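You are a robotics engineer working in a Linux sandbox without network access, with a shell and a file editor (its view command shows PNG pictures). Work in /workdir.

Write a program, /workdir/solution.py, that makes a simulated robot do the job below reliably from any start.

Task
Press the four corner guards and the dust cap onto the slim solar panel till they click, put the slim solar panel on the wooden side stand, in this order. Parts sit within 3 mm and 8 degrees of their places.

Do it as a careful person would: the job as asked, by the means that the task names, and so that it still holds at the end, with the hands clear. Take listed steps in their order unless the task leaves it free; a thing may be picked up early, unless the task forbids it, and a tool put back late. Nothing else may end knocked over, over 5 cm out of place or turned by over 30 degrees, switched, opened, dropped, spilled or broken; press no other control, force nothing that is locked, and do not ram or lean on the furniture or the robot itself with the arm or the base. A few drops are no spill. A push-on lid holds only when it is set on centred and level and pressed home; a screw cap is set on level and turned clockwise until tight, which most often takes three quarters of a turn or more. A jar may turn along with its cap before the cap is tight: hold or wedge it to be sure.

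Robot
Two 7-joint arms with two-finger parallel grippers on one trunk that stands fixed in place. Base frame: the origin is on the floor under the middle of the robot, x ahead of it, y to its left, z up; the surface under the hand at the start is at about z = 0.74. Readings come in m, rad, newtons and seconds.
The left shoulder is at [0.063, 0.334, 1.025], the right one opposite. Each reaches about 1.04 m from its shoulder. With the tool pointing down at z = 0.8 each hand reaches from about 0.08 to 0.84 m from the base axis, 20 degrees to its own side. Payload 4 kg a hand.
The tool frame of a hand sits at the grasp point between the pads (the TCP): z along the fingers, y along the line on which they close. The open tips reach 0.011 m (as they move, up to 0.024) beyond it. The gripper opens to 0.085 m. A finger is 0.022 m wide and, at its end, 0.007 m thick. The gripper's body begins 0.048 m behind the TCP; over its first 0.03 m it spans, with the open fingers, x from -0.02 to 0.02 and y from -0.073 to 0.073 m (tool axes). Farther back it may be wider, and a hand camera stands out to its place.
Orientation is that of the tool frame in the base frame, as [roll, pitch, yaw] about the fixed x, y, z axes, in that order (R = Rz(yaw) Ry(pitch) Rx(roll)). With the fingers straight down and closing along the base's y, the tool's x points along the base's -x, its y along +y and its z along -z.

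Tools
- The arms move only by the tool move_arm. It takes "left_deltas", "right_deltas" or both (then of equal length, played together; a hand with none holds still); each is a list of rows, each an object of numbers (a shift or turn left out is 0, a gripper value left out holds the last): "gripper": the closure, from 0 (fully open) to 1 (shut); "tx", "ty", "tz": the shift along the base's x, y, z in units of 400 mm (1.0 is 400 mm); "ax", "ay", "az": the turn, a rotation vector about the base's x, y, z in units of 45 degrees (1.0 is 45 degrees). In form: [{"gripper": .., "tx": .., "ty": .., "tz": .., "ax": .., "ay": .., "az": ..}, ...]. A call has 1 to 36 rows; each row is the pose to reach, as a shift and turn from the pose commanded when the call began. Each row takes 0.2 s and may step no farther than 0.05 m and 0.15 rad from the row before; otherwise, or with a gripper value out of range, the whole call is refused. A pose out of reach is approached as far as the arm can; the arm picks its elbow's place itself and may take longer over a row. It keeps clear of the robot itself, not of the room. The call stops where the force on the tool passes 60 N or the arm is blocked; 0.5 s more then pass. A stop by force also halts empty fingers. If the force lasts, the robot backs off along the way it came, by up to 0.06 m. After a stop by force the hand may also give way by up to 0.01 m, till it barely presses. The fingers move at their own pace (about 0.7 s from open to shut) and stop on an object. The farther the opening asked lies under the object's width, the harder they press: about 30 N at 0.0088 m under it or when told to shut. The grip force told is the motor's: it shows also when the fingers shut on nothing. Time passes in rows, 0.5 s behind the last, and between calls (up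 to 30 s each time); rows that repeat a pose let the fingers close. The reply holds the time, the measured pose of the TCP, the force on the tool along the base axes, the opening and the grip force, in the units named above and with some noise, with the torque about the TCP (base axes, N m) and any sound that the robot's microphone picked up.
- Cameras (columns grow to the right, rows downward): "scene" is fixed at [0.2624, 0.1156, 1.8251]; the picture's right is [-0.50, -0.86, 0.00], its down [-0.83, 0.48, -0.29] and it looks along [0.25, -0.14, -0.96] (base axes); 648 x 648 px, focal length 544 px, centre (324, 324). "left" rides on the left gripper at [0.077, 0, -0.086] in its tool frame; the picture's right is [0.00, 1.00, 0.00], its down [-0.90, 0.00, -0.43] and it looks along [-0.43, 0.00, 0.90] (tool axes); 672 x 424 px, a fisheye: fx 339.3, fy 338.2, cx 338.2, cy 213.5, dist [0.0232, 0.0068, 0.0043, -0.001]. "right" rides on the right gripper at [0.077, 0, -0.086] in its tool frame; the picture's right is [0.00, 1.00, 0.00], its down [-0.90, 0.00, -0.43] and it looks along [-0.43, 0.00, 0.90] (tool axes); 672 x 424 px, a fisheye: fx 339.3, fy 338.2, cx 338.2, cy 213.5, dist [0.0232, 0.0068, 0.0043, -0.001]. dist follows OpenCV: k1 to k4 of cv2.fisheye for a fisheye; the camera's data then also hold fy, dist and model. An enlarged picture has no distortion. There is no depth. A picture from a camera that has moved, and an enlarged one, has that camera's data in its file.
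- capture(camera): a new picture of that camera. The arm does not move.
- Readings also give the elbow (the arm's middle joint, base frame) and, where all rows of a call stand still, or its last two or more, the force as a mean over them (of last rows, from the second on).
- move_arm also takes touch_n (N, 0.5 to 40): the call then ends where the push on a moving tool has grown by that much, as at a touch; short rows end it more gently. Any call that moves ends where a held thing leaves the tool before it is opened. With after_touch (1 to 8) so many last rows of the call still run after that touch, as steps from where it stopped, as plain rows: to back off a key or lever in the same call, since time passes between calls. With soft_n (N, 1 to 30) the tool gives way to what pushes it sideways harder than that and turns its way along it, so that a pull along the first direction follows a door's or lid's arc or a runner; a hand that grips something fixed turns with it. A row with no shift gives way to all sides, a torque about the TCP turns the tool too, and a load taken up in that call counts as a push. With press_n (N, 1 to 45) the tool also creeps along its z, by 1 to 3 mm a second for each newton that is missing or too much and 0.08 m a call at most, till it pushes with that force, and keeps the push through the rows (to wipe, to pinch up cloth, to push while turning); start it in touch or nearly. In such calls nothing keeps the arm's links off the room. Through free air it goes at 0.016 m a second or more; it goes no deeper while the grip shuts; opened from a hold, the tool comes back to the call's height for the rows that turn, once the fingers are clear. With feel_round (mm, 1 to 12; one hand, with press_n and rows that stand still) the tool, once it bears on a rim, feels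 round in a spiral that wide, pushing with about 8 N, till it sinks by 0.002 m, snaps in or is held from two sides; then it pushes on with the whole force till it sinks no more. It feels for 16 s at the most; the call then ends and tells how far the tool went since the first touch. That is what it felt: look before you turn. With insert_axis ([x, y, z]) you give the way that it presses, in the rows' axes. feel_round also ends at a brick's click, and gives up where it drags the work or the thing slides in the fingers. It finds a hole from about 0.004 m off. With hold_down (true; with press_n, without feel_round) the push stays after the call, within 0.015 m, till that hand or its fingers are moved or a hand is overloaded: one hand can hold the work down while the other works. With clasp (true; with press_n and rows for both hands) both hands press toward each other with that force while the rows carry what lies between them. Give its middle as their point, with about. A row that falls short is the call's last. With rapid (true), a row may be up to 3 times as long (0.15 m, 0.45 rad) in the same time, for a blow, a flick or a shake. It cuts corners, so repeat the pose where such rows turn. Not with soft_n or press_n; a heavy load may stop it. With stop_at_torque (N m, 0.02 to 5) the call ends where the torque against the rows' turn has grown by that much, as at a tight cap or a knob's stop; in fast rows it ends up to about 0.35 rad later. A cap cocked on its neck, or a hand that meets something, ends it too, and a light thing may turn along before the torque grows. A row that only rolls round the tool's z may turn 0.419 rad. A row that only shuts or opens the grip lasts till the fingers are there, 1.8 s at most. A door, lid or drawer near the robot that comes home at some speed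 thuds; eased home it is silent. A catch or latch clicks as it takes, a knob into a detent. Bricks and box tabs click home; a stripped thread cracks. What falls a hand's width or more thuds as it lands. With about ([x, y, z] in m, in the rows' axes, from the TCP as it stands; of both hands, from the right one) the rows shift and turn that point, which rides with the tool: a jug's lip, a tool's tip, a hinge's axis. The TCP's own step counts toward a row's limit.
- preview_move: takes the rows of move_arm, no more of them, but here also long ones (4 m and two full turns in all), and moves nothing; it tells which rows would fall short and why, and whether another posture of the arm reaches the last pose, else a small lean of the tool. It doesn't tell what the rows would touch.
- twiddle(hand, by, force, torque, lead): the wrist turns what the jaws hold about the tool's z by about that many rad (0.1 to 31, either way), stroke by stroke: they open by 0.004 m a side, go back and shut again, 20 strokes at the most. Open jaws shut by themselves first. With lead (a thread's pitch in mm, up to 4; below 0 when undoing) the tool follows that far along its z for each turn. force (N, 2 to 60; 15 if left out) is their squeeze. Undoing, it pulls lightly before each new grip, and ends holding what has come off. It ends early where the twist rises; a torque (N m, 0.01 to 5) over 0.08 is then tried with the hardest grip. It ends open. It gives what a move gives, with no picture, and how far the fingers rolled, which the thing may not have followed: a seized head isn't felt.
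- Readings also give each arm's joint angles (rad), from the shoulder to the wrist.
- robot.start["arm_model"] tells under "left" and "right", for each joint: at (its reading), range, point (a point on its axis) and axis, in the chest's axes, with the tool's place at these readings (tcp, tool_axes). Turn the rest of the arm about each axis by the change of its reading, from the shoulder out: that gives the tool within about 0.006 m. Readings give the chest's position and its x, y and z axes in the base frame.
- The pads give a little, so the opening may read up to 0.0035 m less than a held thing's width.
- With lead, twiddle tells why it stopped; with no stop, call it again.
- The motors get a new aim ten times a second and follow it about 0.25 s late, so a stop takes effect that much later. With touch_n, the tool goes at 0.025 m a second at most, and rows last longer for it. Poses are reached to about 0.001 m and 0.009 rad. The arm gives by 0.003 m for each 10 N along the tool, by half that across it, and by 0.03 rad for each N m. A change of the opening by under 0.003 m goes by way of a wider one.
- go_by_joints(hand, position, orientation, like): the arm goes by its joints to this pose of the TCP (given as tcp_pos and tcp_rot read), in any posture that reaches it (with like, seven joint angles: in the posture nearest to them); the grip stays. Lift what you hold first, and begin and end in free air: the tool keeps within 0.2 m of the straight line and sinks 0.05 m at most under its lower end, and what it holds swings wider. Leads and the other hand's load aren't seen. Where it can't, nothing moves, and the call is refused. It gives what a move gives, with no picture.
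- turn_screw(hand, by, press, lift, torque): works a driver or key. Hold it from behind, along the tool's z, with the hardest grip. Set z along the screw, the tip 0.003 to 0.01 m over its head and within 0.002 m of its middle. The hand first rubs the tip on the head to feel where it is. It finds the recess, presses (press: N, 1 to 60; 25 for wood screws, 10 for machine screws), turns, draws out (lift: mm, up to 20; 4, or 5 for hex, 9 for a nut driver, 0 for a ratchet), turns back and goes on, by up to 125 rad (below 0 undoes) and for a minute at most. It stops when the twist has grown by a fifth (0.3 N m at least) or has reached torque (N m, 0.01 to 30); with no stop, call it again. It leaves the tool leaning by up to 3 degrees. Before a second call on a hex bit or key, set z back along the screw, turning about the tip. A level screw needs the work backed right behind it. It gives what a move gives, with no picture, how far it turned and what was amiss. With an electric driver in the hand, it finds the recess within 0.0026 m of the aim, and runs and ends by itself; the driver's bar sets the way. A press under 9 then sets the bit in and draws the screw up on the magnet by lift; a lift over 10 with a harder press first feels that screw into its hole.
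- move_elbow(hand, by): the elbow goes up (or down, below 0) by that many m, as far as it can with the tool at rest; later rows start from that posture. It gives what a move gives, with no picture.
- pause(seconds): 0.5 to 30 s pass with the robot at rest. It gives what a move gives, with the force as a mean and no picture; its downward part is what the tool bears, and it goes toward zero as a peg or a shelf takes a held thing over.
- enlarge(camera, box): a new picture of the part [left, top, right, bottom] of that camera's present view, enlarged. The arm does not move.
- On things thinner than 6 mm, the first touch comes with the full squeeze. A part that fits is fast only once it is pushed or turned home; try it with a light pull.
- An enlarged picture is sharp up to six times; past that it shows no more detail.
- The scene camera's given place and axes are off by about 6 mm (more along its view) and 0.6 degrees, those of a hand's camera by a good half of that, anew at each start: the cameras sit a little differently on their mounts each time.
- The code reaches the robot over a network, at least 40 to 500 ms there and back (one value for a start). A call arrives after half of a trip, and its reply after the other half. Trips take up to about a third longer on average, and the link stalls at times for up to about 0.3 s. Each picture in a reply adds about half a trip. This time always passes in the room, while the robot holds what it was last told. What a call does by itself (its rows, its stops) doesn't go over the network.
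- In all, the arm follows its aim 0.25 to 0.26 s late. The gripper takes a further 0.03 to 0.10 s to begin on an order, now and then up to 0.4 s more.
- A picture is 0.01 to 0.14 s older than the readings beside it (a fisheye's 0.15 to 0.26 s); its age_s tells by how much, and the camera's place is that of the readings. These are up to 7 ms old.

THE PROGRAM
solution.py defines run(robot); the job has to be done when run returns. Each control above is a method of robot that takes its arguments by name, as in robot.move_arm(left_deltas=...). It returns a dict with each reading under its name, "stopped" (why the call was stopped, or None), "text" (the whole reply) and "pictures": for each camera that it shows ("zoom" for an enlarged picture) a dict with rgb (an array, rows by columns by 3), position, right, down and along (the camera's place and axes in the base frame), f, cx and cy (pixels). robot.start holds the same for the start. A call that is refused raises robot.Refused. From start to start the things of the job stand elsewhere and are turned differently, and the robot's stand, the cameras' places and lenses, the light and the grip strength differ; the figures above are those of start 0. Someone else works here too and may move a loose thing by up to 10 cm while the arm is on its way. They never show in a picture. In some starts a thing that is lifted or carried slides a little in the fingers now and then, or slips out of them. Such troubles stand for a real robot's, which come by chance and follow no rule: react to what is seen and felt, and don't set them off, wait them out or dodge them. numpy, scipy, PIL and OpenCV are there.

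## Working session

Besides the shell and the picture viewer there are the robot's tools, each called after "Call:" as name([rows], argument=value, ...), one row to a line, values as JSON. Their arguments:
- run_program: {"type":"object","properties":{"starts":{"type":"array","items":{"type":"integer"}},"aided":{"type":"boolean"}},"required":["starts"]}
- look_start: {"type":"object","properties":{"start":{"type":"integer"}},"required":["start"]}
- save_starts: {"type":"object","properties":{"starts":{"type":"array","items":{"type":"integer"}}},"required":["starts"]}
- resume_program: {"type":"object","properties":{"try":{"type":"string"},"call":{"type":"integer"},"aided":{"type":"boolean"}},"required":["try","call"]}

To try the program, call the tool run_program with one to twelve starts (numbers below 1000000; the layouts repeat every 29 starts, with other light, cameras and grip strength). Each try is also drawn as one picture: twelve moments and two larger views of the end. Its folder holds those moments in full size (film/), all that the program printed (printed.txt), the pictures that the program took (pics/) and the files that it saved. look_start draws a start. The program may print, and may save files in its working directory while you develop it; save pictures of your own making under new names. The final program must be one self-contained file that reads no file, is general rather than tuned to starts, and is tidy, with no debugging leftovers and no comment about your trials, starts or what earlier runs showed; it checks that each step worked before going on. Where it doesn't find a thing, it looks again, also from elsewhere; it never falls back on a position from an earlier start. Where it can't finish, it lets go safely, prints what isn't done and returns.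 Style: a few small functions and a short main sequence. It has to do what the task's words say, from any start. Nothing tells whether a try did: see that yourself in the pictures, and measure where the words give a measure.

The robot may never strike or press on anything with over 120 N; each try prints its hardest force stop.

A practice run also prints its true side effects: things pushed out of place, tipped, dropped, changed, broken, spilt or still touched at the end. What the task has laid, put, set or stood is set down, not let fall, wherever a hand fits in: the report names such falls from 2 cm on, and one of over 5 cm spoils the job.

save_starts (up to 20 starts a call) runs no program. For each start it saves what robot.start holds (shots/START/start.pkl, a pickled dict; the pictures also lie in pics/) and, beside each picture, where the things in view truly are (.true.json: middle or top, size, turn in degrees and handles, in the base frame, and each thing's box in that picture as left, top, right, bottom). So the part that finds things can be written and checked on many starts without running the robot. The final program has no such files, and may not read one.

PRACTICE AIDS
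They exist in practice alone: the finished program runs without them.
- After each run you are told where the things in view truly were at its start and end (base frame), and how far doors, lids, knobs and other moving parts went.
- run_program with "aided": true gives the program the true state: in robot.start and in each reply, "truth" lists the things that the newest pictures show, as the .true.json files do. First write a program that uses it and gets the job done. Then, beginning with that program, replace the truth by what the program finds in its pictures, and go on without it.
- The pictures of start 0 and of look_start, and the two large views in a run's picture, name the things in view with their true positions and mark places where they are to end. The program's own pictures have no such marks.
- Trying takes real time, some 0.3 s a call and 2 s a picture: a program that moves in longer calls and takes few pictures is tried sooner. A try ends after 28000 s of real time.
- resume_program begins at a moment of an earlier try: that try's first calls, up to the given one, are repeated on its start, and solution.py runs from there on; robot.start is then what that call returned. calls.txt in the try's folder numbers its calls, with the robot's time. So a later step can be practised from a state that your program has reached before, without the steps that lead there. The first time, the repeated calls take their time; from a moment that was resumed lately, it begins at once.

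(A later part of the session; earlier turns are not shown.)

View /workdir/v/m.png

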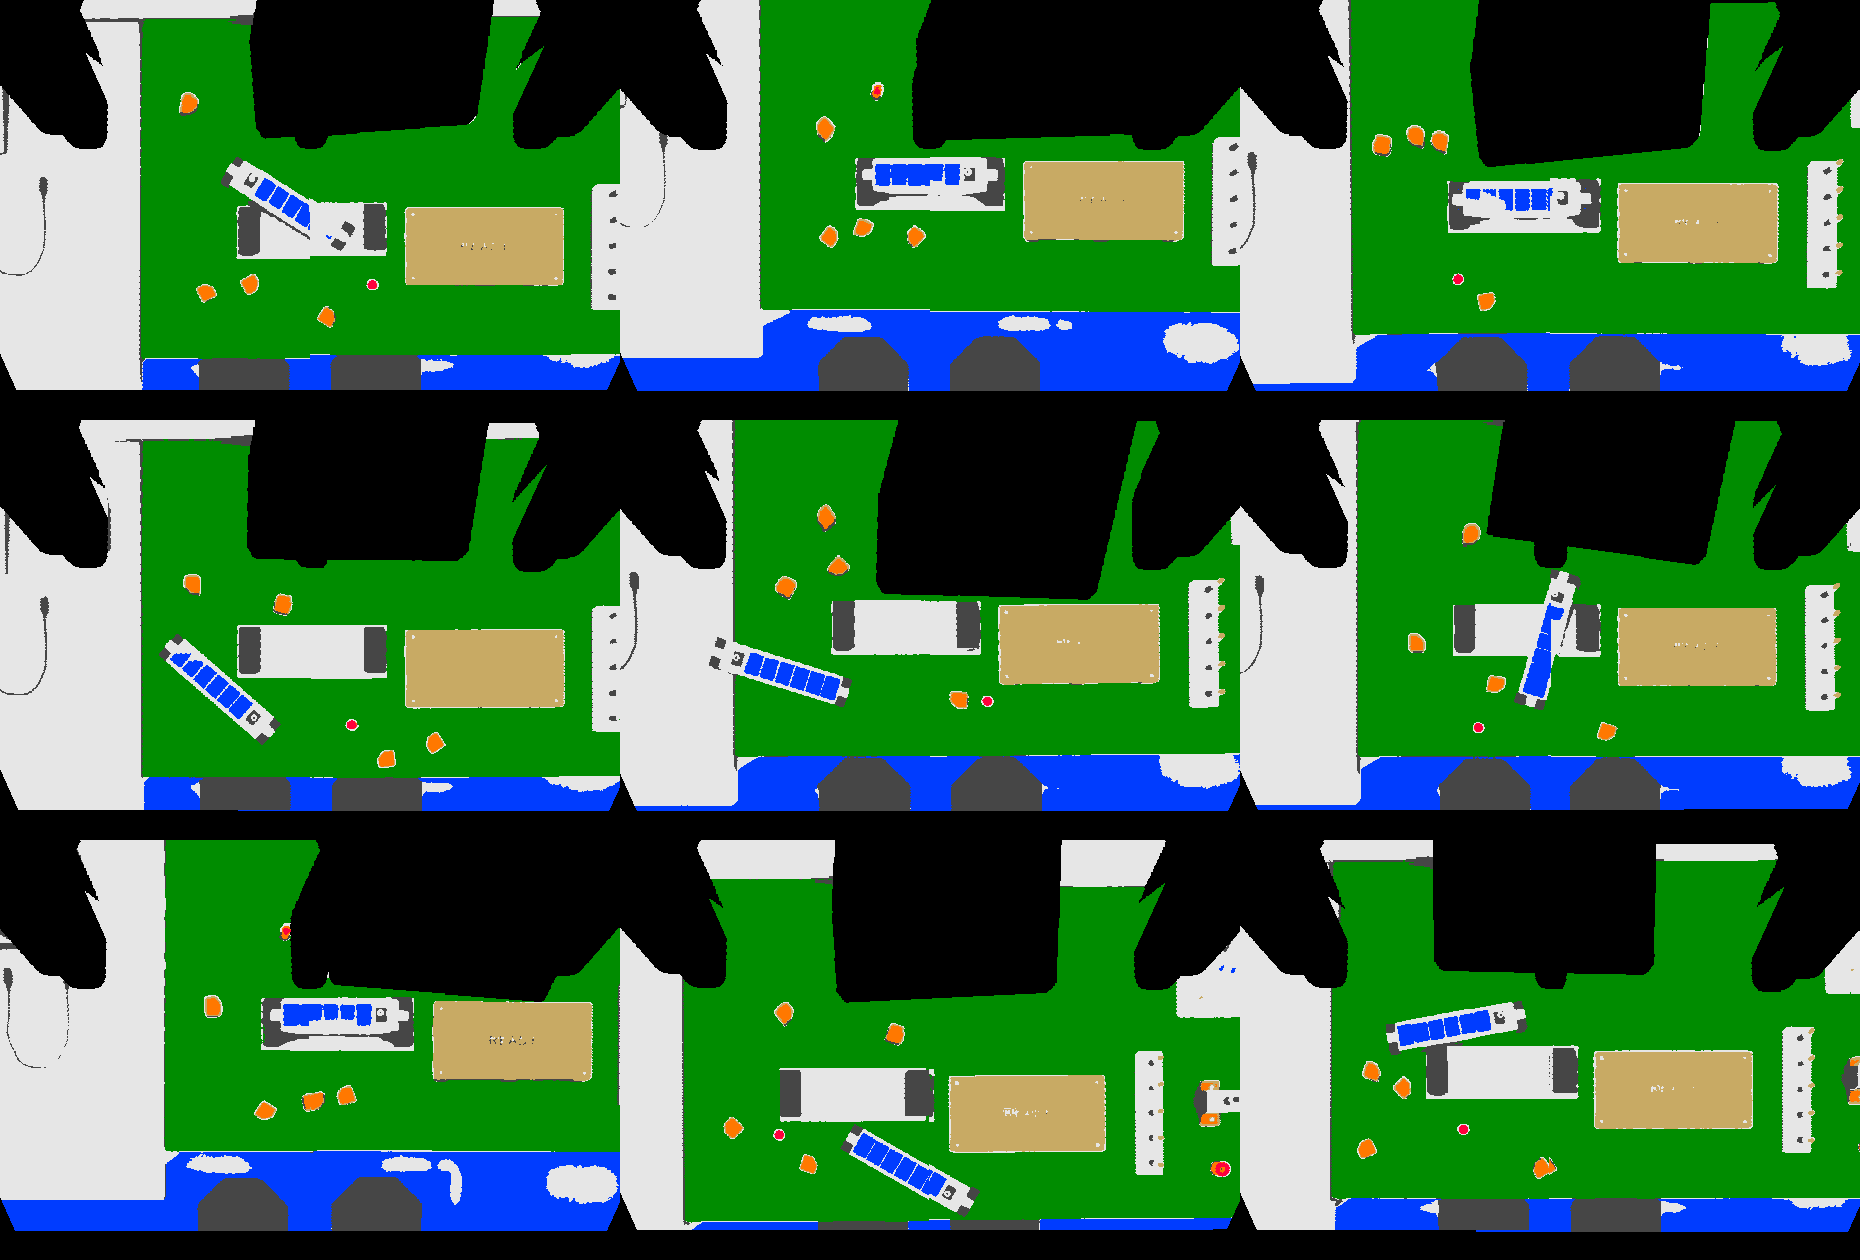

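```bash
cd /workdir && ls dev runs && cat dev/p1_geometry.py
```

```text
dev:
ba0.py
base.py
core.py
explore2.py
gfit0.py
logm.py
mont.py
ortho0.py
p1_geometry.py
p2_vision.py
summ.py
t1.py
t2.py
t3.py

runs:
003_start16
004_start2
005_start2
006_start2
007_start2
008_start0
008_start12
008_start16
008_start17
008_start20
008_start22
008_start25
008_start28
008_start3
008_start9
"""Press four corner guards and a dust cap onto a slim solar panel, then lay it on the wooden stand.

The hand cameras find everything. Each is calibrated on the panel before its hand does fine work.
The panel is assembled on the two rubber pads of the fixture, which bear its corners.
Poses are 4 x 4 matrices in metres; the outlines of things are written in millimetres.
"""
from collections import namedtuple
from itertools import product

import cv2
import numpy as np
from numpy.linalg import inv, norm
from scipy.optimize import least_squares
from scipy.spatial import ConvexHull
from scipy.spatial.transform import Rotation

MM = 0.001
TABLE = 0.74
SHELF = TABLE + 0.024       # top of the rubber pads, and of the wooden stand
THICKNESS = 0.016           # of the panel; its pose lies in the middle of its upper face
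TRAVEL = TABLE + 0.075      # fingertips and loads pass over all else at this height
REACH = 0.718               # from shoulder to wrist
WRIST = 0.31                # from wrist to TCP


class Retry(Exception):
    """A step did not go as planned."""


# ---------------------------------------------------------------- geometry

def frame(place=(0, 0, 0), turn=(0, 0, 0)):
    pose = np.eye(4)
    pose[:3, :3], pose[:3, 3] = Rotation.from_rotvec(turn).as_matrix(), place
    return pose


def flat(place, yaw):
    return frame(place, (0, 0, yaw))


def apply(pose, points):
    return np.asarray(points) @ pose[:3, :3].T + pose[:3, 3]


def raised(pose, by):
    return frame((0, 0, by)) @ pose


def turn_of(pose):
    return Rotation.from_matrix(pose[:3, :3]).as_rotvec()


def gap(a, b):
    """Distance and angle between two poses."""
    return norm((a - b)[:3, 3]), norm(turn_of(a @ inv(b)))


def wrap(angle):
    return (angle + np.pi) % (2 * np.pi) - np.pi


def hand_pose(place, yaw, lean=(0, 0)):
    """Fingers down, turned by yaw, then leaned by a level rotation vector."""
    return frame(place, (*lean, 0)) @ flat((0, 0, 0), yaw) @ frame(turn=(0, np.pi, 0))


def yaw_and_lean(pose):
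    up = -pose[:3, 2]
    lean = np.array([-up[1], up[0]]) / np.sinc(np.arccos(min(up[2], 1)) / np.pi)
    x = (frame(turn=(*-lean, 0)) @ pose)[:3, 0]
    return np.arctan2(-x[1], -x[0]), lean


def adjust(misfit, freedom, tolerance):
    """Robust fit of small motions. freedom: the expected mm and degrees along each motion's axes."""
    freedom = np.ravel(freedom)
    free = np.flatnonzero(freedom)

    def motions(x):
        steps = np.bincount(free, x, len(freedom)).reshape(-1, 6)
        return [frame(s[:3] * MM, np.radians(s[3:])) for s in steps]

    def errors(x):
        e = misfit(*motions(x))
        robust = np.sign(e) * tolerance * np.sqrt(np.log1p((e / tolerance) ** 2))
        return np.r_[robust, 0.06 * np.sqrt(len(e)) * x / freedom[free]]

    best = motions(least_squares(errors, np.zeros(len(free)), max_nfev=25, ftol=1e-4).x)
    return best, np.abs(misfit(*best))


# ---------------------------------------------------------------- shapes

def prism(outline, bottom, top):
    return np.array([(x, y, z) for x, y in outline for z in (bottom, top)]) * MM


def box(x0, x1, y0, y1, bottom, top):
    return prism([(x0, y0), (x1, y0), (x1, y1), (x0, y1)], bottom, top)


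def circle(radius, count=24):
    angles = np.linspace(0, 2 * np.pi, count, endpoint=False)
    return radius * np.c_[np.cos(angles), np.sin(angles)]


def mirrored(x0, x1, y0, y1):
    return [(s * x0, s * x1, t * y0, t * y1) for s, t in product((-1, 1), repeat=2)]


def tip_reach(width):
    """How far the fingertips stand beyond the TCP at this opening."""
    return np.sqrt(0.05715 ** 2 - (width / 2 - 0.0052) ** 2) - 0.033


def gripper_shape(width):
    """Convex pieces in the tool frame."""
    tip, half = tip_reach(width) / MM, width / 2 / MM
    pieces = [box(-24, 24, -36, 36, -62, -48)]
    for s in (-1, 1):
        pieces += [box(-11, 11, s * half, s * (half + 7), tip - 38, tip),
                   box(-11, 11, s * half, s * (half + 14), tip - 45, tip - 8),
                   np.vstack([box(-19, 19, s * (half - 2), s * (half + 30), tip - 45, tip - 36),
                              box(-20, 20, s * 8, s * 73, -62, -58)])]
    return pieces


WRIST_SHAPE = np.vstack([box(55, 100, -22, 22, -112, -64), box(0, 90, -48, 48, -190, -140),
                         *(prism(circle(50, 8), z, z + 50) for z in (-130, -230, -330))])

# The origin of a part lies under it, on the axis of its pin or bore. A guard's walls face +x and +y.
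# hold: height of the fingertips on it; lead: offset from which its walls slide up to the panel's corner.
Part = namedtuple('Part', 'name colour shape width hold turns lead seats')
GUARD = Part('corner guard', 'orange',
             [prism([(13.5, 13.5), (-15.9, 13.5), (-15.9, -4), (-4, -15.9), (13.5, -15.9)], 12, 14.1),
              box(10.7, 13.5, -15.9, 13.5, 0, 12), box(-15.9, 13.5, 10.7, 13.5, 0, 12),
              np.vstack([box(-7.7, 7.7, -7, 7, 14, 27.9), box(-7, 7, -7.7, 7.7, 14, 27.9),
                         box(-7, 7, -7, 7, 14, 28.6)])],
             0.016, 0.0158, 4, (0.0015, 0.0015, 0),
             [flat((0.13 * u, 0.019 * v, -0.0117), np.arctan2(v, u) - np.pi / 4)
              for u, v in product((-1, 1), repeat=2)])
CAP = Part('dust cap', 'red',
           [prism(circle(9.3), 0, 9), np.vstack([prism(circle(9.2), 0, 14.6), prism(circle(8), 0, 15.8)])],
           0.0186, 0.004, 12, (0, 0, 0), [frame((0.088, 0, 0.0033))])

PANEL_WIDTH = 0.058
PANEL_SHAPE = box(-143, 143, -32, 32, -16, 0)
LEAFLET_SHAPE = np.vstack([box(-5, 195, -215, 215, 0, 5), box(135, 195, -215, 215, 260, 270)])
FIXTURE_SHAPE = [box(s * 108, s * 152, -45, 45, -24, 0) for s in (-1, 1)]
STAND_SHAPE = box(-155, 155, -75, 75, -24, 0)

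# Seen from above: (weight, colours, rectangles). The panel's connector is at its +x end.
PANEL_PATTERN = [(0.3, 'blue', [(-115, 68, -20, 20)]),
                 (0.3, 'dark orange', mirrored(121, 139, 10, 28)),
                 (0.1, 'dark red', [(78, 98, -13, 13)]),
                 (0.3, 'pale', [(102, 116, -26, 26), (-114, 114, 24, 28), (-114, 114, -28, -24)])]
FIXTURE_PATTERN = [(0.55, 'dark', mirrored(112, 148, 0, 42)),
                   (0.25, 'pale blue', mirrored(0, 105, 0, 40)),
                   (0.2, 'green pale', mirrored(153, 165, 0, 44) + mirrored(108, 152, 47, 60))]
STAND_PATTERN = [(0.5, 'wood', mirrored(0, 153, 55, 73) + mirrored(125, 153, 0, 73)),
                 (0.5, 'green pale dark', mirrored(0, 157, 77, 97) + mirrored(157, 187, 0, 77))]
LEAFLET_PATTERN = [(0.45, 'pale', [(4, 18, -205, 205)]),
                   (0.35, 'green', [(-16, -4, -205, 205)]),
                   (0.2, 'green', [(-5, 15, 222, 240), (-5, 15, -240, -222)])]


def panel_edges():
    """Points on the panel's dark-to-bright edges, the way across them, and the dark side's height."""
    rows = []

    def line(start, end, across, step, count=8):
        rows.extend((*p, -1, *across, 0, step) for p in np.linspace(start, end, count))

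    for s in (-1, 1):
        line((-113, 22.1 * s), (66, 22.1 * s), (0, s), 0, 30)
        line((79, 14 * s), (97, 14 * s), (0, s), 3)
        line((-23.5 + 93.8 * s, -19), (-23.5 + 93.8 * s, 19), (s, 0), 0, 12)
        line((88 + 11 * s, -11), (88 + 11 * s, 11), (s, 0), 3)
        for e in (-1, 1):
            line((120 * e, 11 * s), (120 * e, 23 * s), (-e, 0), 1)
            line((122 * e, 9 * s), (134 * e, 9 * s), (0, -s), 1)
            rows.extend((130 * e + 3.65 * x, 19 * s + 3.65 * y, 0, x, y, 0, 0) for x, y in circle(1, 12))
    rows = np.array(rows)
    return rows[:, :3] * MM, rows[:, 3:6], rows[:, 6] * MM


PANEL_EDGES = panel_edges()
```

```bash
cd /workdir && cat dev/p2_vision.py
```

```text
# ---------------------------------------------------------------- vision

COLOURS = 'unseen green pale dark blue wood orange red'.split()
MAT = np.array([130, 165, 140], np.float32)


def camera_pose(picture):
    axes = np.array([picture[key] for key in ('right', 'down', 'along')]).T
    return frame(picture['position'], Rotation.from_matrix(axes).as_rotvec())


def excess(rgb, a, b):
    return (rgb[..., a] - rgb[..., b]) / (rgb[..., a] + rgb[..., b] + 20)


class View:
    """An enlarged picture of a hand camera, balanced on the green mat."""

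    def __init__(self, picture, arm):
        self.f, self.centre = picture['f'], np.array([picture['cx'], picture['cy']]) - 0.5
        self.given = camera_pose(picture)
        self.pose = self.given @ arm.correction
        self.tool = self.given @ inv(arm.mount)
        self.gripper = [apply(self.tool, piece) for piece in gripper_shape(arm.width)]
        rgb = picture['rgb'].astype(np.float32)
        mat = (excess(rgb, 1, 0) > 0.04) & (excess(rgb, 1, 2) > 0.02) & (rgb[..., 1] > 70)
        if mat.mean() > 0.15:
            arm.balance = MAT / np.median(rgb[mat], axis=0)
        self.rgb = rgb * arm.balance

    def project(self, points, pose=None):
        local = apply(inv(self.pose if pose is None else pose), points)
        return local[..., :2] / np.maximum(local[..., 2:], 0.001) * self.f + self.centre

    def pixel_size(self, points):
        return (points - self.pose[:3, 3]) @ self.pose[:3, 2] / self.f

    def covered(self, pieces=(), margin=0.001):
        """Where the gripper or these convex pieces fill the picture."""
        mask = np.zeros(self.rgb.shape[:2], np.uint8)
        for piece in [*self.gripper, *pieces]:
            hull = cv2.convexHull(np.clip(self.project(piece), -9999, 9999).astype(np.int32))
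            cv2.fillConvexPoly(mask, hull, 1)
            cv2.polylines(mask, [hull], True, 1, int(np.clip(2 * margin / self.pixel_size(piece[0]), 1, 99)))
        return mask > 0

    def colours(self, hidden=()):
        """For each pixel its place in COLOURS."""
        rgb = cv2.GaussianBlur(self.rgb, (0, 0), 0.8)
        warm, yellow = excess(rgb, 0, 1), excess(rgb, 1, 2)
        tests = {'unseen': self.covered(hidden, 0.004),
                 'red': (warm > 0.16) & (yellow < 0.07),
                 'orange': warm > 0.17,
                 'blue': (excess(rgb, 2, 0) > 0.13) & (yellow < -0.05),
                 'green': (warm < -0.06) & (yellow > 0.02) & (rgb[..., 1] > 70),
                 'dark': rgb.max(2) < 95,
                 'wood': yellow > 0.13}
        return np.select(list(tests.values()), [COLOURS.index(c) for c in tests], COLOURS.index('pale')).astype(np.uint8)


def sample(image, pixels, outside, interpolation=cv2.INTER_LINEAR):
    pixels = pixels.astype(np.float32)
    return cv2.remap(image, pixels[..., 0], pixels[..., 1], interpolation, borderValue=outside)


def colour_map(views, centre, radius, cell, hidden=()):
    """The colours in the level plane round centre, each from the nearest camera that sees it."""
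    steps = np.arange(-radius, radius, cell)
    points = np.stack(np.meshgrid(steps, steps, [0], indexing='ij'), -1)[:, :, 0] + centre
    colours, nearest = np.zeros(points.shape[:2], np.uint8), np.full(points.shape[:2], np.inf)
    for view in views:
        seen = sample(view.colours(hidden), view.project(points), 0, cv2.INTER_NEAREST)
        distance = np.where(seen > 0, norm(points - view.pose[:3, 3], axis=2), np.inf)
        colours, nearest = np.where(distance < nearest, seen, colours), np.minimum(distance, nearest)
    return points, colours


def among(colours, names):
    return np.isin(colours, [COLOURS.index(name) for name in names.split()])


def pattern_scores(colours, pattern, yaw, cell):
    steps = np.arange(-int(0.245 / cell), int(0.245 / cell) + 1) * cell / MM
    x, y = np.meshgrid(steps, steps, indexing='ij')
    u, v = x * np.cos(yaw) + y * np.sin(yaw), y * np.cos(yaw) - x * np.sin(yaw)
    scores = 0
    for weight, names, rectangles in pattern:
        inside = np.any([((u - a) * (u - b) <= 0) & ((v - c) * (v - d) <= 0) for a, b, c, d in rectangles], 0)
        kernel = (weight * inside / max(inside.sum(), 1)).astype(np.float32)
        scores = scores + cv2.filter2D(among(colours, names).astype(np.float32), -1, kernel,
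                                       borderType=cv2.BORDER_CONSTANT)
    return scores


def find_pattern(views, pattern, centre, radius, span=np.pi):
    """The level pose, at the height of centre, where a pattern fits best, and its score from 0 to 1."""
    yaw = 0
    for cell, step in ((0.005, 0.09), (0.002, 0.02)):
        points, colours = colour_map(views, centre, radius + 0.2, cell)
        allowed = norm(points - centre, axis=2) < radius
        found = []
        for angle in yaw + np.arange(-span, span, step):
            scores = cv2.blur(pattern_scores(colours, pattern, angle, cell), (3, 3)) * allowed
            found.append((scores.max(), angle, points.reshape(-1, 3)[scores.argmax()]))
        score, yaw, centre = max(found, key=lambda f: f[0])
        radius, span = 0.012, 0.08
    return flat(centre, yaw), score


def find_blobs(views, part, centre, radius, hidden):
    """The places on the table round centre that show the colour and rough size of a part."""
    cell, size = 0.002, np.ptp(np.vstack(part.shape), axis=0)[0] ** 2
    points, colours = colour_map(views, (*centre[:2], TABLE + 0.014), radius, cell, hidden)
    count, blobs = cv2.connectedComponents(among(colours, 'orange red').astype(np.uint8))
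    places = []
    for blob in (blobs == i for i in range(1, count)):
        if 0.35 < blob.sum() * cell ** 2 / size < 4 and among(colours[blob], part.colour).mean() > 0.5:
            places.append(np.array([*points[blob].mean(0)[:2], TABLE]))
    return [p for p in places if norm((p - centre)[:2]) < radius]


def match_edges(view, pose, reach):
    """Looks across each of the panel's edges for its rise in brightness, up to reach mm off."""
    points, across, steps = PANEL_EDGES
    from_dark_side = ((apply(inv(pose), view.pose[:3, 3]) - points) * across).sum(1) < 0
    points = points + np.outer(steps * from_dark_side, (0, 0, 1))
    at, ahead, aside = (view.project(apply(pose, points + MM * d)) for d in (0, across, np.cross(across, (0, 0, 1))))
    normal = (aside - at)[:, ::-1] * (1, -1) / norm(aside - at, axis=1)[:, None]
    normal *= np.sign(((ahead - at) * normal).sum(1))[:, None]
    size = np.abs(view.pixel_size(apply(pose, points))) / MM
    ramp = np.linspace(-1, 1, 41)
    offsets = ramp * np.maximum(reach / size, 3)[:, None]
    path = at[:, None] + offsets[..., None] * normal[:, None]
    blur = max(0.7, reach / np.median(size) / 12)
    grey = cv2.GaussianBlur(np.sqrt(view.rgb[..., 0]), (0, 0), blur)
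    grey[view.covered() | (excess(view.rgb, 0, 1) > 0.14)] = np.nan
    rise = np.subtract(*(sample(grey, path + s * blur * normal[:, None], np.nan) for s in (1.5, -1.5)))
    visible = np.isfinite(rise).all(1)
    rise = np.nan_to_num(rise)
    best = (rise * (1 - 0.4 * ramp ** 2)).argmax(1)[:, None]
    peak = np.take_along_axis(rise, best, 1)
    weight = np.maximum(rise - 0.6 * peak, 0) * (abs(offsets - np.take_along_axis(offsets, best, 1)) < 2.5 * blur) + 1e-9
    pixels = at + normal * np.average(offsets, 1, weight)[:, None]
    found = visible & (peak[:, 0] > 1.2) & (abs(ramp[best[:, 0]]) < 1)

    def misfit(panel, camera=None):
        return ((view.project(apply(panel, points[found]), camera) - pixels[found]) * normal[found]).sum(1) * size[found]

    return misfit, visible, found


def fit_panel(view, pose, freedom):
    """The panel's pose refined on its edges, or None if its sides and ends are not where they should be."""
    start = pose
    for reach in (6, 5, 3, 2, 1):
        misfit, visible, found = match_edges(view, pose, reach)
        if found.sum() < 25:
            return None
        (motion,), errors = adjust(lambda m: misfit(pose @ m), freedom, reach / 4)
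        pose = pose @ motion
    found[found] = errors < 0.5
    for axis in (0, 1):
        facing = abs(PANEL_EDGES[1][:, axis]) > 0.8
        if (found & facing).sum() < max(6, 0.55 * (visible & facing).sum()):
            return None
    return pose


def find_panel(view, near, radius=0.06):
    """The panel's full pose, whether it lies on the table or higher."""
    guesses = [find_pattern([view], PANEL_PATTERN, (*near[:2], z + THICKNESS), radius) for z in (TABLE + 0.003, SHELF)]
    for guess, _ in sorted(guesses, key=lambda g: -g[1]):
        pose = fit_panel(view, guess, (20, 20, 20, 3, 10, 10))
        if pose is not None:
            return pose
    raise Retry('the panel is not where it was seen')


def outline(view, near, hidden=()):
    """Pixels on the free border of the orange or red patch nearest to a point."""
    patch = cv2.GaussianBlur(excess(view.rgb, 0, 1), (0, 0), 1) > 0.12
    patch &= ~among(view.colours(), 'wood')
    borders = [c for c in cv2.findContours(patch.astype(np.uint8), cv2.RETR_EXTERNAL, cv2.CHAIN_APPROX_NONE)[0] if len(c) > 200]
    if not borders:
        return np.empty((0, 2))
    border = max(borders, key=lambda c: cv2.pointPolygonTest(c, tuple(view.project(near)), True))[:, 0]
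    inner = (border > 2).all(1) & (border < np.array(patch.shape[::-1]) - 3).all(1)
    border = border[inner & ~view.covered(hidden)[border[:, 1], border[:, 0]]]
    return border[::len(border) // 200 + 1].astype(float)


def outline_misfit(view, shape, pose, pixels):
    """How many mm the pixels lie outside the outline of a shape."""
    distances = []
    for piece in shape:
        corners = view.project(apply(pose, piece))
        hull = corners[cv2.convexHull(corners.astype(np.float32), returnPoints=False)[:, 0]]
        sides = np.roll(hull, -1, 0) - hull
        normals = sides[:, ::-1] * (1, -1) / (norm(sides, axis=1)[:, None] + 1e-9)
        distances.append((pixels @ normals.T - (hull * normals).sum(1)).max(1))
    return (np.min(distances, 0) + 0.5) * view.pixel_size(pose[:3, 3]) / MM


def fit_part(view, part, pose, pixels, freedom, axes=None):
    """A part's pose refined on its outline, moving along the given axes, and the mean error in mm."""
    if len(pixels) < 30:
        return pose, np.inf
    axes = pose if axes is None else axes
    for tolerance in (3, 0.5):
        relative = inv(axes) @ pose
        (motion,), errors = adjust(lambda m: outline_misfit(view, part.shape, axes @ m @ relative, pixels), freedom, tolerance)
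        pose = axes @ motion @ relative
    return pose, errors.mean()


def find_part(view, part, near):
    """The pose of a part that stands upright on the table."""
    pixels = outline(view, near + (0, 0, 0.014))
    if len(pixels):
        ray = view.pose[:3, :3] @ (*(pixels.mean(0) - view.centre) / view.f, 1)
        place = view.pose[:3, 3] + ray * (TABLE + 0.014 - view.pose[2, 3]) / ray[2] - (0, 0, 0.014)
        yaws = np.arange(0, 2 * np.pi, np.pi / 4) if part is GUARD else [0]
        fits = [fit_part(view, part, flat(place, yaw), pixels, (20, 20, 2, 0, 0, 90 * (part is GUARD))) for yaw in yaws]
        pose, error = min(fits, key=lambda f: f[1])
        if error < 0.3:
            return pose
    raise Retry(f'no upright {part.name} where one was seen')
```

```bash
cd /workdir && cat dev/core.py; cat dev/t3.py
```

```text
import cv2
import numpy as np
from scipy.optimize import least_squares
from scipy.spatial.transform import Rotation

MM = 0.001
inv = np.linalg.inv


def frame(p=(0, 0, 0), turn=(0, 0, 0)):
    T = np.eye(4)
    T[:3, :3], T[:3, 3] = Rotation.from_rotvec(turn).as_matrix(), p
    return T


def flat(p, yaw):
    return frame(p, (0, 0, yaw))


def apply(T, points):
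    return np.asarray(points) @ T[:3, :3].T + T[:3, 3]


def rotvec(T):
    return Rotation.from_matrix(T[:3, :3]).as_rotvec()


def wrap(angle):
    return (angle + np.pi) % (2 * np.pi) - np.pi


def nudged(T, step):
    return T @ frame(step[:3] * MM, np.radians(step[3:]))


def shifted(T, shift):
    return frame(shift) @ T


FLIP = frame(turn=(0, np.pi, 0))


def hand_pose(p, yaw, lean=(0, 0)):
    return frame(p, (*lean, 0)) @ flat((0, 0, 0), yaw) @ FLIP


def yaw_and_lean(T):
    up = -T[:3, 2]
    lean = np.array([-up[1], up[0]]) / np.sinc(np.arccos(min(up[2], 1)) / np.pi)
    x = (frame(turn=(*-lean, 0)) @ T)[:3, 0]
    return np.arctan2(-x[1], -x[0]), lean


def prism(outline, z0, z1):
    return np.array([(x, y, z) for x, y in outline for z in (z0, z1)]) * MM


def rect(x0, x1, y0, y1):
    return [(x0, y0), (x1, y0), (x1, y1), (x0, y1)]


def circle(radius, n=24):
    a = np.linspace(0, 2 * np.pi, n, endpoint=False)
    return radius * np.c_[np.cos(a), np.sin(a)]


GUARD = [prism([(13.5, 13.5), (-15.9, 13.5), (-15.9, -4), (-4, -15.9), (13.5, -15.9)], 12, 14.1),
         prism(rect(10.7, 13.5, -15.9, 13.5), 0, 12), prism(rect(-15.9, 13.5, 10.7, 13.5), 0, 12),
         np.vstack([prism(rect(-7.7, 7.7, -7, 7), 14, 27.9), prism(rect(-7, 7, -7.7, 7.7), 14, 27.9),
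                    prism(rect(-7, 7, -7, 7), 14, 28.6)])]
CAP = [prism(circle(9.3), 0, 9), np.vstack([prism(circle(9.2), 0, 14.6), prism(circle(8), 0, 15.8)])]


def panel_edges():
    """Rows of point, direction from dark to bright, and height of the step there."""
    rows = []
    def line(a, b, normal, z, step=0.0, n=8):
        rows.extend((*p, z, *normal, 0, step) for p in np.linspace(a, b, n))
    for s in (-1, 1):
        line((-113, 22.1 * s), (66, 22.1 * s), (0, s), -1, n=30)
        line((79, 14 * s), (97, 14 * s), (0, s), -1, 3)
        for e in (-1, 1):
            line((120 * e, 11 * s), (120 * e, 23 * s), (-e, 0), -1, 1)
            line((122 * e, 9 * s), (134 * e, 9 * s), (0, -s), -1, 1)
            rows.extend((130 * e + 3.65 * x, 19 * s + 3.65 * y, 0, x, y, 0, 0) for x, y in circle(1, 12))
    line((-117.3, -19), (-117.3, 19), (-1, 0), -1, n=12)
    line((70.3, -19), (70.3, 19), (1, 0), -1, n=12)
    line((76.9, -11), (76.9, 11), (-1, 0), -1, 3)
    line((99, -11), (99, 11), (1, 0), -1, 3)
    rows = np.array(rows)
    return rows[:, :3] * MM, rows[:, 3:6], rows[:, 6] * MM


EDGES = panel_edges()


class View:
    def __init__(self, picture, correction=np.eye(4)):
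        self.rgb, self.f = picture['rgb'], picture['f']
        self.centre = np.array([picture['cx'], picture['cy']]) - 0.5
        self.given = np.eye(4)
        u, _, v = np.linalg.svd(np.array([picture[k] for k in ('right', 'down', 'along')]).T)
        self.given[:3, :3], self.given[:3, 3] = u @ v, picture['position']
        self.pose = self.given @ correction

    def project(self, points, pose=None):
        pose = self.pose if pose is None else pose
        q = (points - pose[:3, 3]) @ pose[:3, :3]
        return q[..., :2] / np.maximum(q[..., 2:], 1e-3) * self.f + self.centre

    def pixel_size(self, point):
        return (point - self.pose[:3, 3]) @ self.pose[:3, 2] / self.f

    def sample(self, image, pixels):
        u = pixels.astype(np.float32)
        return cv2.remap(image, u[..., 0], u[..., 1], cv2.INTER_LINEAR, borderValue=np.nan)


def redness(rgb):
    r, g, b = np.moveaxis(rgb.astype(np.float32), -1, 0)
    return (r - g) / (r + g + 20)


def match_edges(view, T, reach):
    points, normals, steps = EDGES
    X, N = apply(T, points), normals @ T[:3, :3].T
    hidden_foot = ((view.pose[:3, 3] - X) * N).sum(1) < 0
    points = points + np.outer(steps * hidden_foot, (0, 0, 1))
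    X = apply(T, points)
    at = view.project(X)
    along = view.project(X + MM * np.cross(N, T[:3, 2])) - at
    across = along[:, ::-1] * (1, -1) / np.linalg.norm(along, axis=1)[:, None]
    across *= np.sign(((view.project(X + MM * N) - at) * across).sum(1))[:, None]
    pixel = view.pixel_size(X)
    offsets = np.linspace(-1, 1, 41) * np.maximum(reach / pixel, 3)[:, None]
    path = at[:, None] + offsets[..., None] * across[:, None]
    blur = max(0.7, reach / np.median(pixel) / 12)
    grey = cv2.GaussianBlur(np.sqrt(view.rgb[..., 0].astype(np.float32)), (0, 0), blur)
    rise = view.sample(grey, path + 1.5 * blur * across[:, None]) - view.sample(grey, path - 1.5 * blur * across[:, None])
    usable = np.isfinite(rise).all(1) & (view.sample(redness(view.rgb), path).max(1) < 0.12)
    rise = np.nan_to_num(rise)
    k = (rise * (1 - 0.4 * np.linspace(-1, 1, 41) ** 2)).argmax(1)
    peak = rise[np.arange(len(k)), k]
    near = np.abs(offsets - offsets[np.arange(len(k)), k][:, None]) < 2.5 * blur
    weight = np.maximum(rise - 0.6 * peak[:, None], 0) * near + 1e-9
    found = at + across * ((weight * offsets).sum(1) / weight.sum(1))[:, None]
    ok = usable & (peak > 1.2) & (k > 0) & (k < 40)
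    return points[ok], found[ok], across[ok] * pixel[ok, None] / MM


def fit_panel(views, T, reaches=(6, 4, 2, 1, 1), calibrate=False):
    correction = inv(views[0].given) @ views[0].pose
    for reach in reaches:
        matches = [match_edges(v, T, reach * MM) for v in views]
        def misfit(x):
            Tx, Cx = nudged(T, x[:6]), nudged(correction, x[6:]) if calibrate else correction
            errors = [((v.project(apply(Tx, p), v.given @ Cx) - u) * n).sum(1) for v, (p, u, n) in zip(views, matches)]
            return np.concatenate(errors + [0.02 * x])
        fit = least_squares(misfit, np.zeros(12 if calibrate else 6), loss='cauchy', f_scale=reach / 4, max_nfev=15)
        T = nudged(T, fit.x[:6])
        if calibrate:
            correction = nudged(correction, fit.x[6:])
            for v in views:
                v.pose = v.given @ correction
    errors = np.abs(fit.fun[:-len(fit.x)])
    return T, (errors < 0.4).sum() / len(views) / len(EDGES[0]), np.median(errors)


def outline_error(view, shape, T, pixels):
    distances = []
    for piece in shape:
        u = view.project(apply(T, piece))
        hull = u[cv2.convexHull(u.astype(np.float32), returnPoints=False)[:, 0]]
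        side = np.roll(hull, -1, 0) - hull
        normal = side[:, ::-1] * (1, -1) / (np.linalg.norm(side, axis=1)[:, None] + 1e-9)
        distances.append((pixels @ normal.T - (hull * normal).sum(1)).max(1))
    return (np.min(distances, 0) + 0.5) * view.pixel_size(T[:3, 3]) / MM


def cover(view, pieces, margin=0.0):
    mask = np.zeros(view.rgb.shape[:2], np.uint8)
    for piece in pieces:
        hull = cv2.convexHull(np.clip(view.project(piece), -9999, 9999).astype(np.int32))
        cv2.fillConvexPoly(mask, hull, 1)
        cv2.polylines(mask, [hull], True, 1, 1 + int(2 * margin / view.pixel_size(piece.mean(0))))
    return mask > 0


def fingers(width):
    tip, w = tip_reach(width) / MM, width / 2 / MM
    return [prism(rect(-11, 11, s * w, s * (w + t)), z0, z1) for s in (-1, 1) for t, z0, z1 in ((7, tip - 38, tip), (14, tip - 45, tip - 8))]


def outline(view, near, hidden):
    mask = (cv2.GaussianBlur(redness(view.rgb), (0, 0), 1) > 0.12).astype(np.uint8)
    contours = [c for c in cv2.findContours(mask, cv2.RETR_EXTERNAL, cv2.CHAIN_APPROX_NONE)[0] if len(c) > 100]
    u = view.project(near)
    c = max(contours, key=lambda c: cv2.pointPolygonTest(c, tuple(u), True))[:, 0]
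    c = c[~hidden[c[:, 1], c[:, 0]] & (c.min(1) > 2) & (c.max(1) < 669)]
    return c[::max(1, len(c) // 200)].astype(float)


def fit_outline(view, shape, T, pixels, freedom, axes=None):
    axes = T if axes is None else axes
    free = np.flatnonzero(freedom)
    pose = lambda x: nudged(axes, np.bincount(free, x, 6)) @ inv(axes) @ T
    weight = 0.15 * np.sqrt(len(pixels) / 6)
    misfit = lambda x: np.r_[outline_error(view, shape, pose(x), pixels), weight * x / np.array(freedom)[free]]
    fit = least_squares(misfit, np.zeros(len(free)), loss='soft_l1', f_scale=0.4, max_nfev=40)
    return pose(fit.x), np.abs(fit.fun[:-len(free)]).mean()


def tip_reach(width):
    return np.sqrt(0.05715 ** 2 - (width / 2 - 0.0052) ** 2) - 0.033


class Arm:
    def __init__(self, robot, side):
        self.robot, self.side = robot, side
        model = robot.start['arm_model'][side]
        self.shoulder = np.array(model['point'][1]) + robot.start['chest position']
        self.roll_sign = -np.sign(np.dot(model['axis'][6], model['tool_axes'][2]))
        self.read(robot.start)
        self.aim = self.pose
        self.lens = robot.start['pictures'][side]
        self.mount = inv(self.pose) @ View(self.lens).pose
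        self.correction = np.eye(4)

    def read(self, reply):
        self.reply = reply
        self.pose = frame(reply[self.side + '_tcp_pos'], Rotation.from_euler('xyz', reply[self.side + '_tcp_rot']).as_rotvec())
        self.force = np.array(reply[self.side + '_ft_force'])
        self.width = reply[self.side + '_gripper_width']
        self.roll = self.roll_sign * reply[self.side + '_joint angles'][6]

    def outward(self, p):
        return np.arctan2(p[1] - self.shoulder[1], p[0] - self.shoulder[0]) + np.pi

    def move(self, goal, width=None, step=0.04, hold=0, **options):
        (yaw0, lean0), (yaw1, lean1) = yaw_and_lean(self.aim), yaw_and_lean(goal)
        p0, p1 = self.aim[:3, 3], goal[:3, 3]
        now = self.outward(p0) + self.roll
        yaw0 = now + wrap(yaw0 - now)
        yaw1 = self.outward(p1) + wrap(yaw1 - self.outward(p1))
        if abs(wrap(yaw1 - yaw0)) < 0.2:
            yaw1 = yaw0 + wrap(yaw1 - yaw0)
        n = int(max(np.linalg.norm(p1 - p0) / step, np.hypot(yaw1 - yaw0, np.linalg.norm(lean1 - lean0)) / 0.14)) + 1
        path = [hand_pose(p0 + t * (p1 - p0), yaw0 + t * (yaw1 - yaw0), lean0 + t * (lean1 - lean0))
                for t in np.minimum(np.arange(1, n + 1 + hold) / n, 1)]
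        for i in range(0, len(path), 36):
            rows = [dict(zip(('tx', 'ty', 'tz', 'ax', 'ay', 'az'), map(float, np.r_[(T - self.aim)[:3, 3] / 0.4, rotvec(T @ inv(self.aim)) / (np.pi / 4)])))
                    for T in path[i:i + 36]]
            if width is not None:
                for row in rows:
                    row['gripper'] = float(np.clip(1 - width / 0.085, 0, 1))
            self.read(self.robot.move_arm(**{self.side + '_deltas': rows}, **options))
            self.aim = self.pose if self.reply['stopped'] or 'press_n' in options else path[i:i + 36][-1]
        r = self.reply
        extra = [l for l in r['text'].split('\n') if not any(l.startswith(k) for k in ('left', 'right', 'chest', 'time'))]
        if LOUD or r['stopped'] or extra: print(self.side, 't', r['time_s'], 'at', self.pose[:3, 3].round(4), 'err', ((self.pose - goal)[:3, 3] * 1000).round(1), np.degrees(rotvec(self.pose @ inv(goal))).round(2), 'F', self.force, 'w', self.width, r[self.side + '_grasp_force'], [e[:60] for e in extra])

    def look(self, points):
        q = apply(inv(self.pose @ self.mount), points)
        L = self.lens
        K = np.array([[L['f'], 0, L['cx']], [0, L['fy'], L['cy']], [0, 0, 1]])
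        u = cv2.fisheye.distortPoints((q[:, :2] / q[:, 2:])[None], K, np.array(L['dist']))[0]
        size = L['rgb'].shape[1::-1]
        box = np.r_[np.clip(u.min(0), 0, size), np.clip(u.max(0), 0, size)]
        pic = self.robot.enlarge(camera=self.side, box=[int(b) for b in box])['pictures']['zoom']
        LOG.append(dict(tag='', pic=pic, side=self.side, pose=self.pose, corr=self.correction, mount=self.mount, w=self.width))
        return View(pic, self.correction)

    def viewpoint(self, point, yaw, lean, distance, slant=-0.25):
        T = hand_pose((0, 0, 0), yaw, lean)
        seen = apply(T, self.mount[:3, 3] + distance * np.array([np.sin(slant), 0, np.cos(slant)]))
        return shifted(T, point - seen)

LOG = []; LOUD = False
def ball(p, r):
    return p + r * np.vstack([np.eye(3), -np.eye(3)])
def truth(r, name):
    return [x for x in r['truth'] if x['name'] == name]
def show(T):
    return f"{(T[:3,3]*1000).round(2)} {np.degrees(Rotation.from_matrix(T[:3,:3]).as_euler('xyz')).round(2)}"
import sys,pickle,json,time,glob
exec(open('dev/p1_geometry.py').read()+open('dev/p2_vision.py').read())
np.set_printoptions(suppress=True)
class A:
    def __init__(s,l): s.correction=l.get('corr',np.eye(4)); s.mount=l['mount']; s.width=l['w']; s.balance=np.ones(3,np.float32)
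PAL=np.array([(0,0,0),(0,140,0),(230,230,230),(70,70,70),(0,60,255),(200,170,100),(255,120,0),(255,0,60)],np.uint8)
def tr(s):
    th={}
    for c in ['scene','left','right']:
        for t in json.load(open(f'shots/{s%29}/pics/000_{c}.true.json'))['things']: th[(t['name'],tuple(t.get('centre',t.get('top'))))]=t
    return list(th.values())
def yawd(T): return np.degrees(np.arctan2(T[1,0],T[0,0]))
if __name__=='__main__':
  ims=[]
  for s in (0,3,9,12,16,17,20,22,25,28):
    L=pickle.load(open(f'runs/008_start{s}/log.pkl','rb')); T=tr(s); g=lambda n:[t for t in T if t['name']==n]
    V=[View(l['pic'],A(l)) for l in L[:2]]; t0=time.time()
    C=(0.55,0)
    st,s1=find_pattern(V,STAND_PATTERN,(*C,SHELF),0.55,np.pi/2); fx,s2=find_pattern(V,FIXTURE_PATTERN,(*C,SHELF),0.45,np.pi/2)
    pn,s3=max((find_pattern(V,PANEL_PATTERN,(*C,z+THICKNESS),0.5) for z in (TABLE+0.003,SHELF)),key=lambda f:f[1])
    lf,s4=find_pattern(V,LEAFLET_PATTERN,(fx[0,3]+0.2,fx[1,3],TABLE),0.35,0.6)
    S=np.array(g('wooden side stand')[0]['top']); P=g('slim solar panel')[0]
    print(s,'stand',round(s1,2),((st[:2,3]-S[:2])*1000).round(),round(yawd(st)),'fix',round(s2,2),((fx[:2,3]-S[:2]-(0.04,0.345))*1000).round(),round(yawd(fx)),'panel',round(s3,2),((pn[:3,3]-P['centre']-(0,0,.003))*1000).round(),round(yawd(pn)-P['yaw']),'leaf',round(s4,2),apply(lf,(0.0965,0,0))[:2].round(3),round(yawd(lf)-90),[(t['centre'][:2],t['yaw']) for t in g('leaflet')],round(time.time()-t0,1))
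    hid=[apply(lf,LEAFLET_SHAPE)]
    for part in (GUARD,CAP):
        b=find_blobs(V,part,fx[:3,3],0.55,hid); c=np.array([t['centre'][:2] for t in g(part.name)])
        print('    ',part.name,[int(1000*norm(c-p[:2],axis=1).min()) for p in b])
    pts,col=colour_map(V,(0.6,0,0.755),0.62,0.002,hid); ims.append(PAL[col][100:520][::-1,::-1])
  cv2.imwrite('v/m.png',np.vstack([np.hstack(ims[i:i+3]) for i in (0,3,6)])[...,::-1])
```

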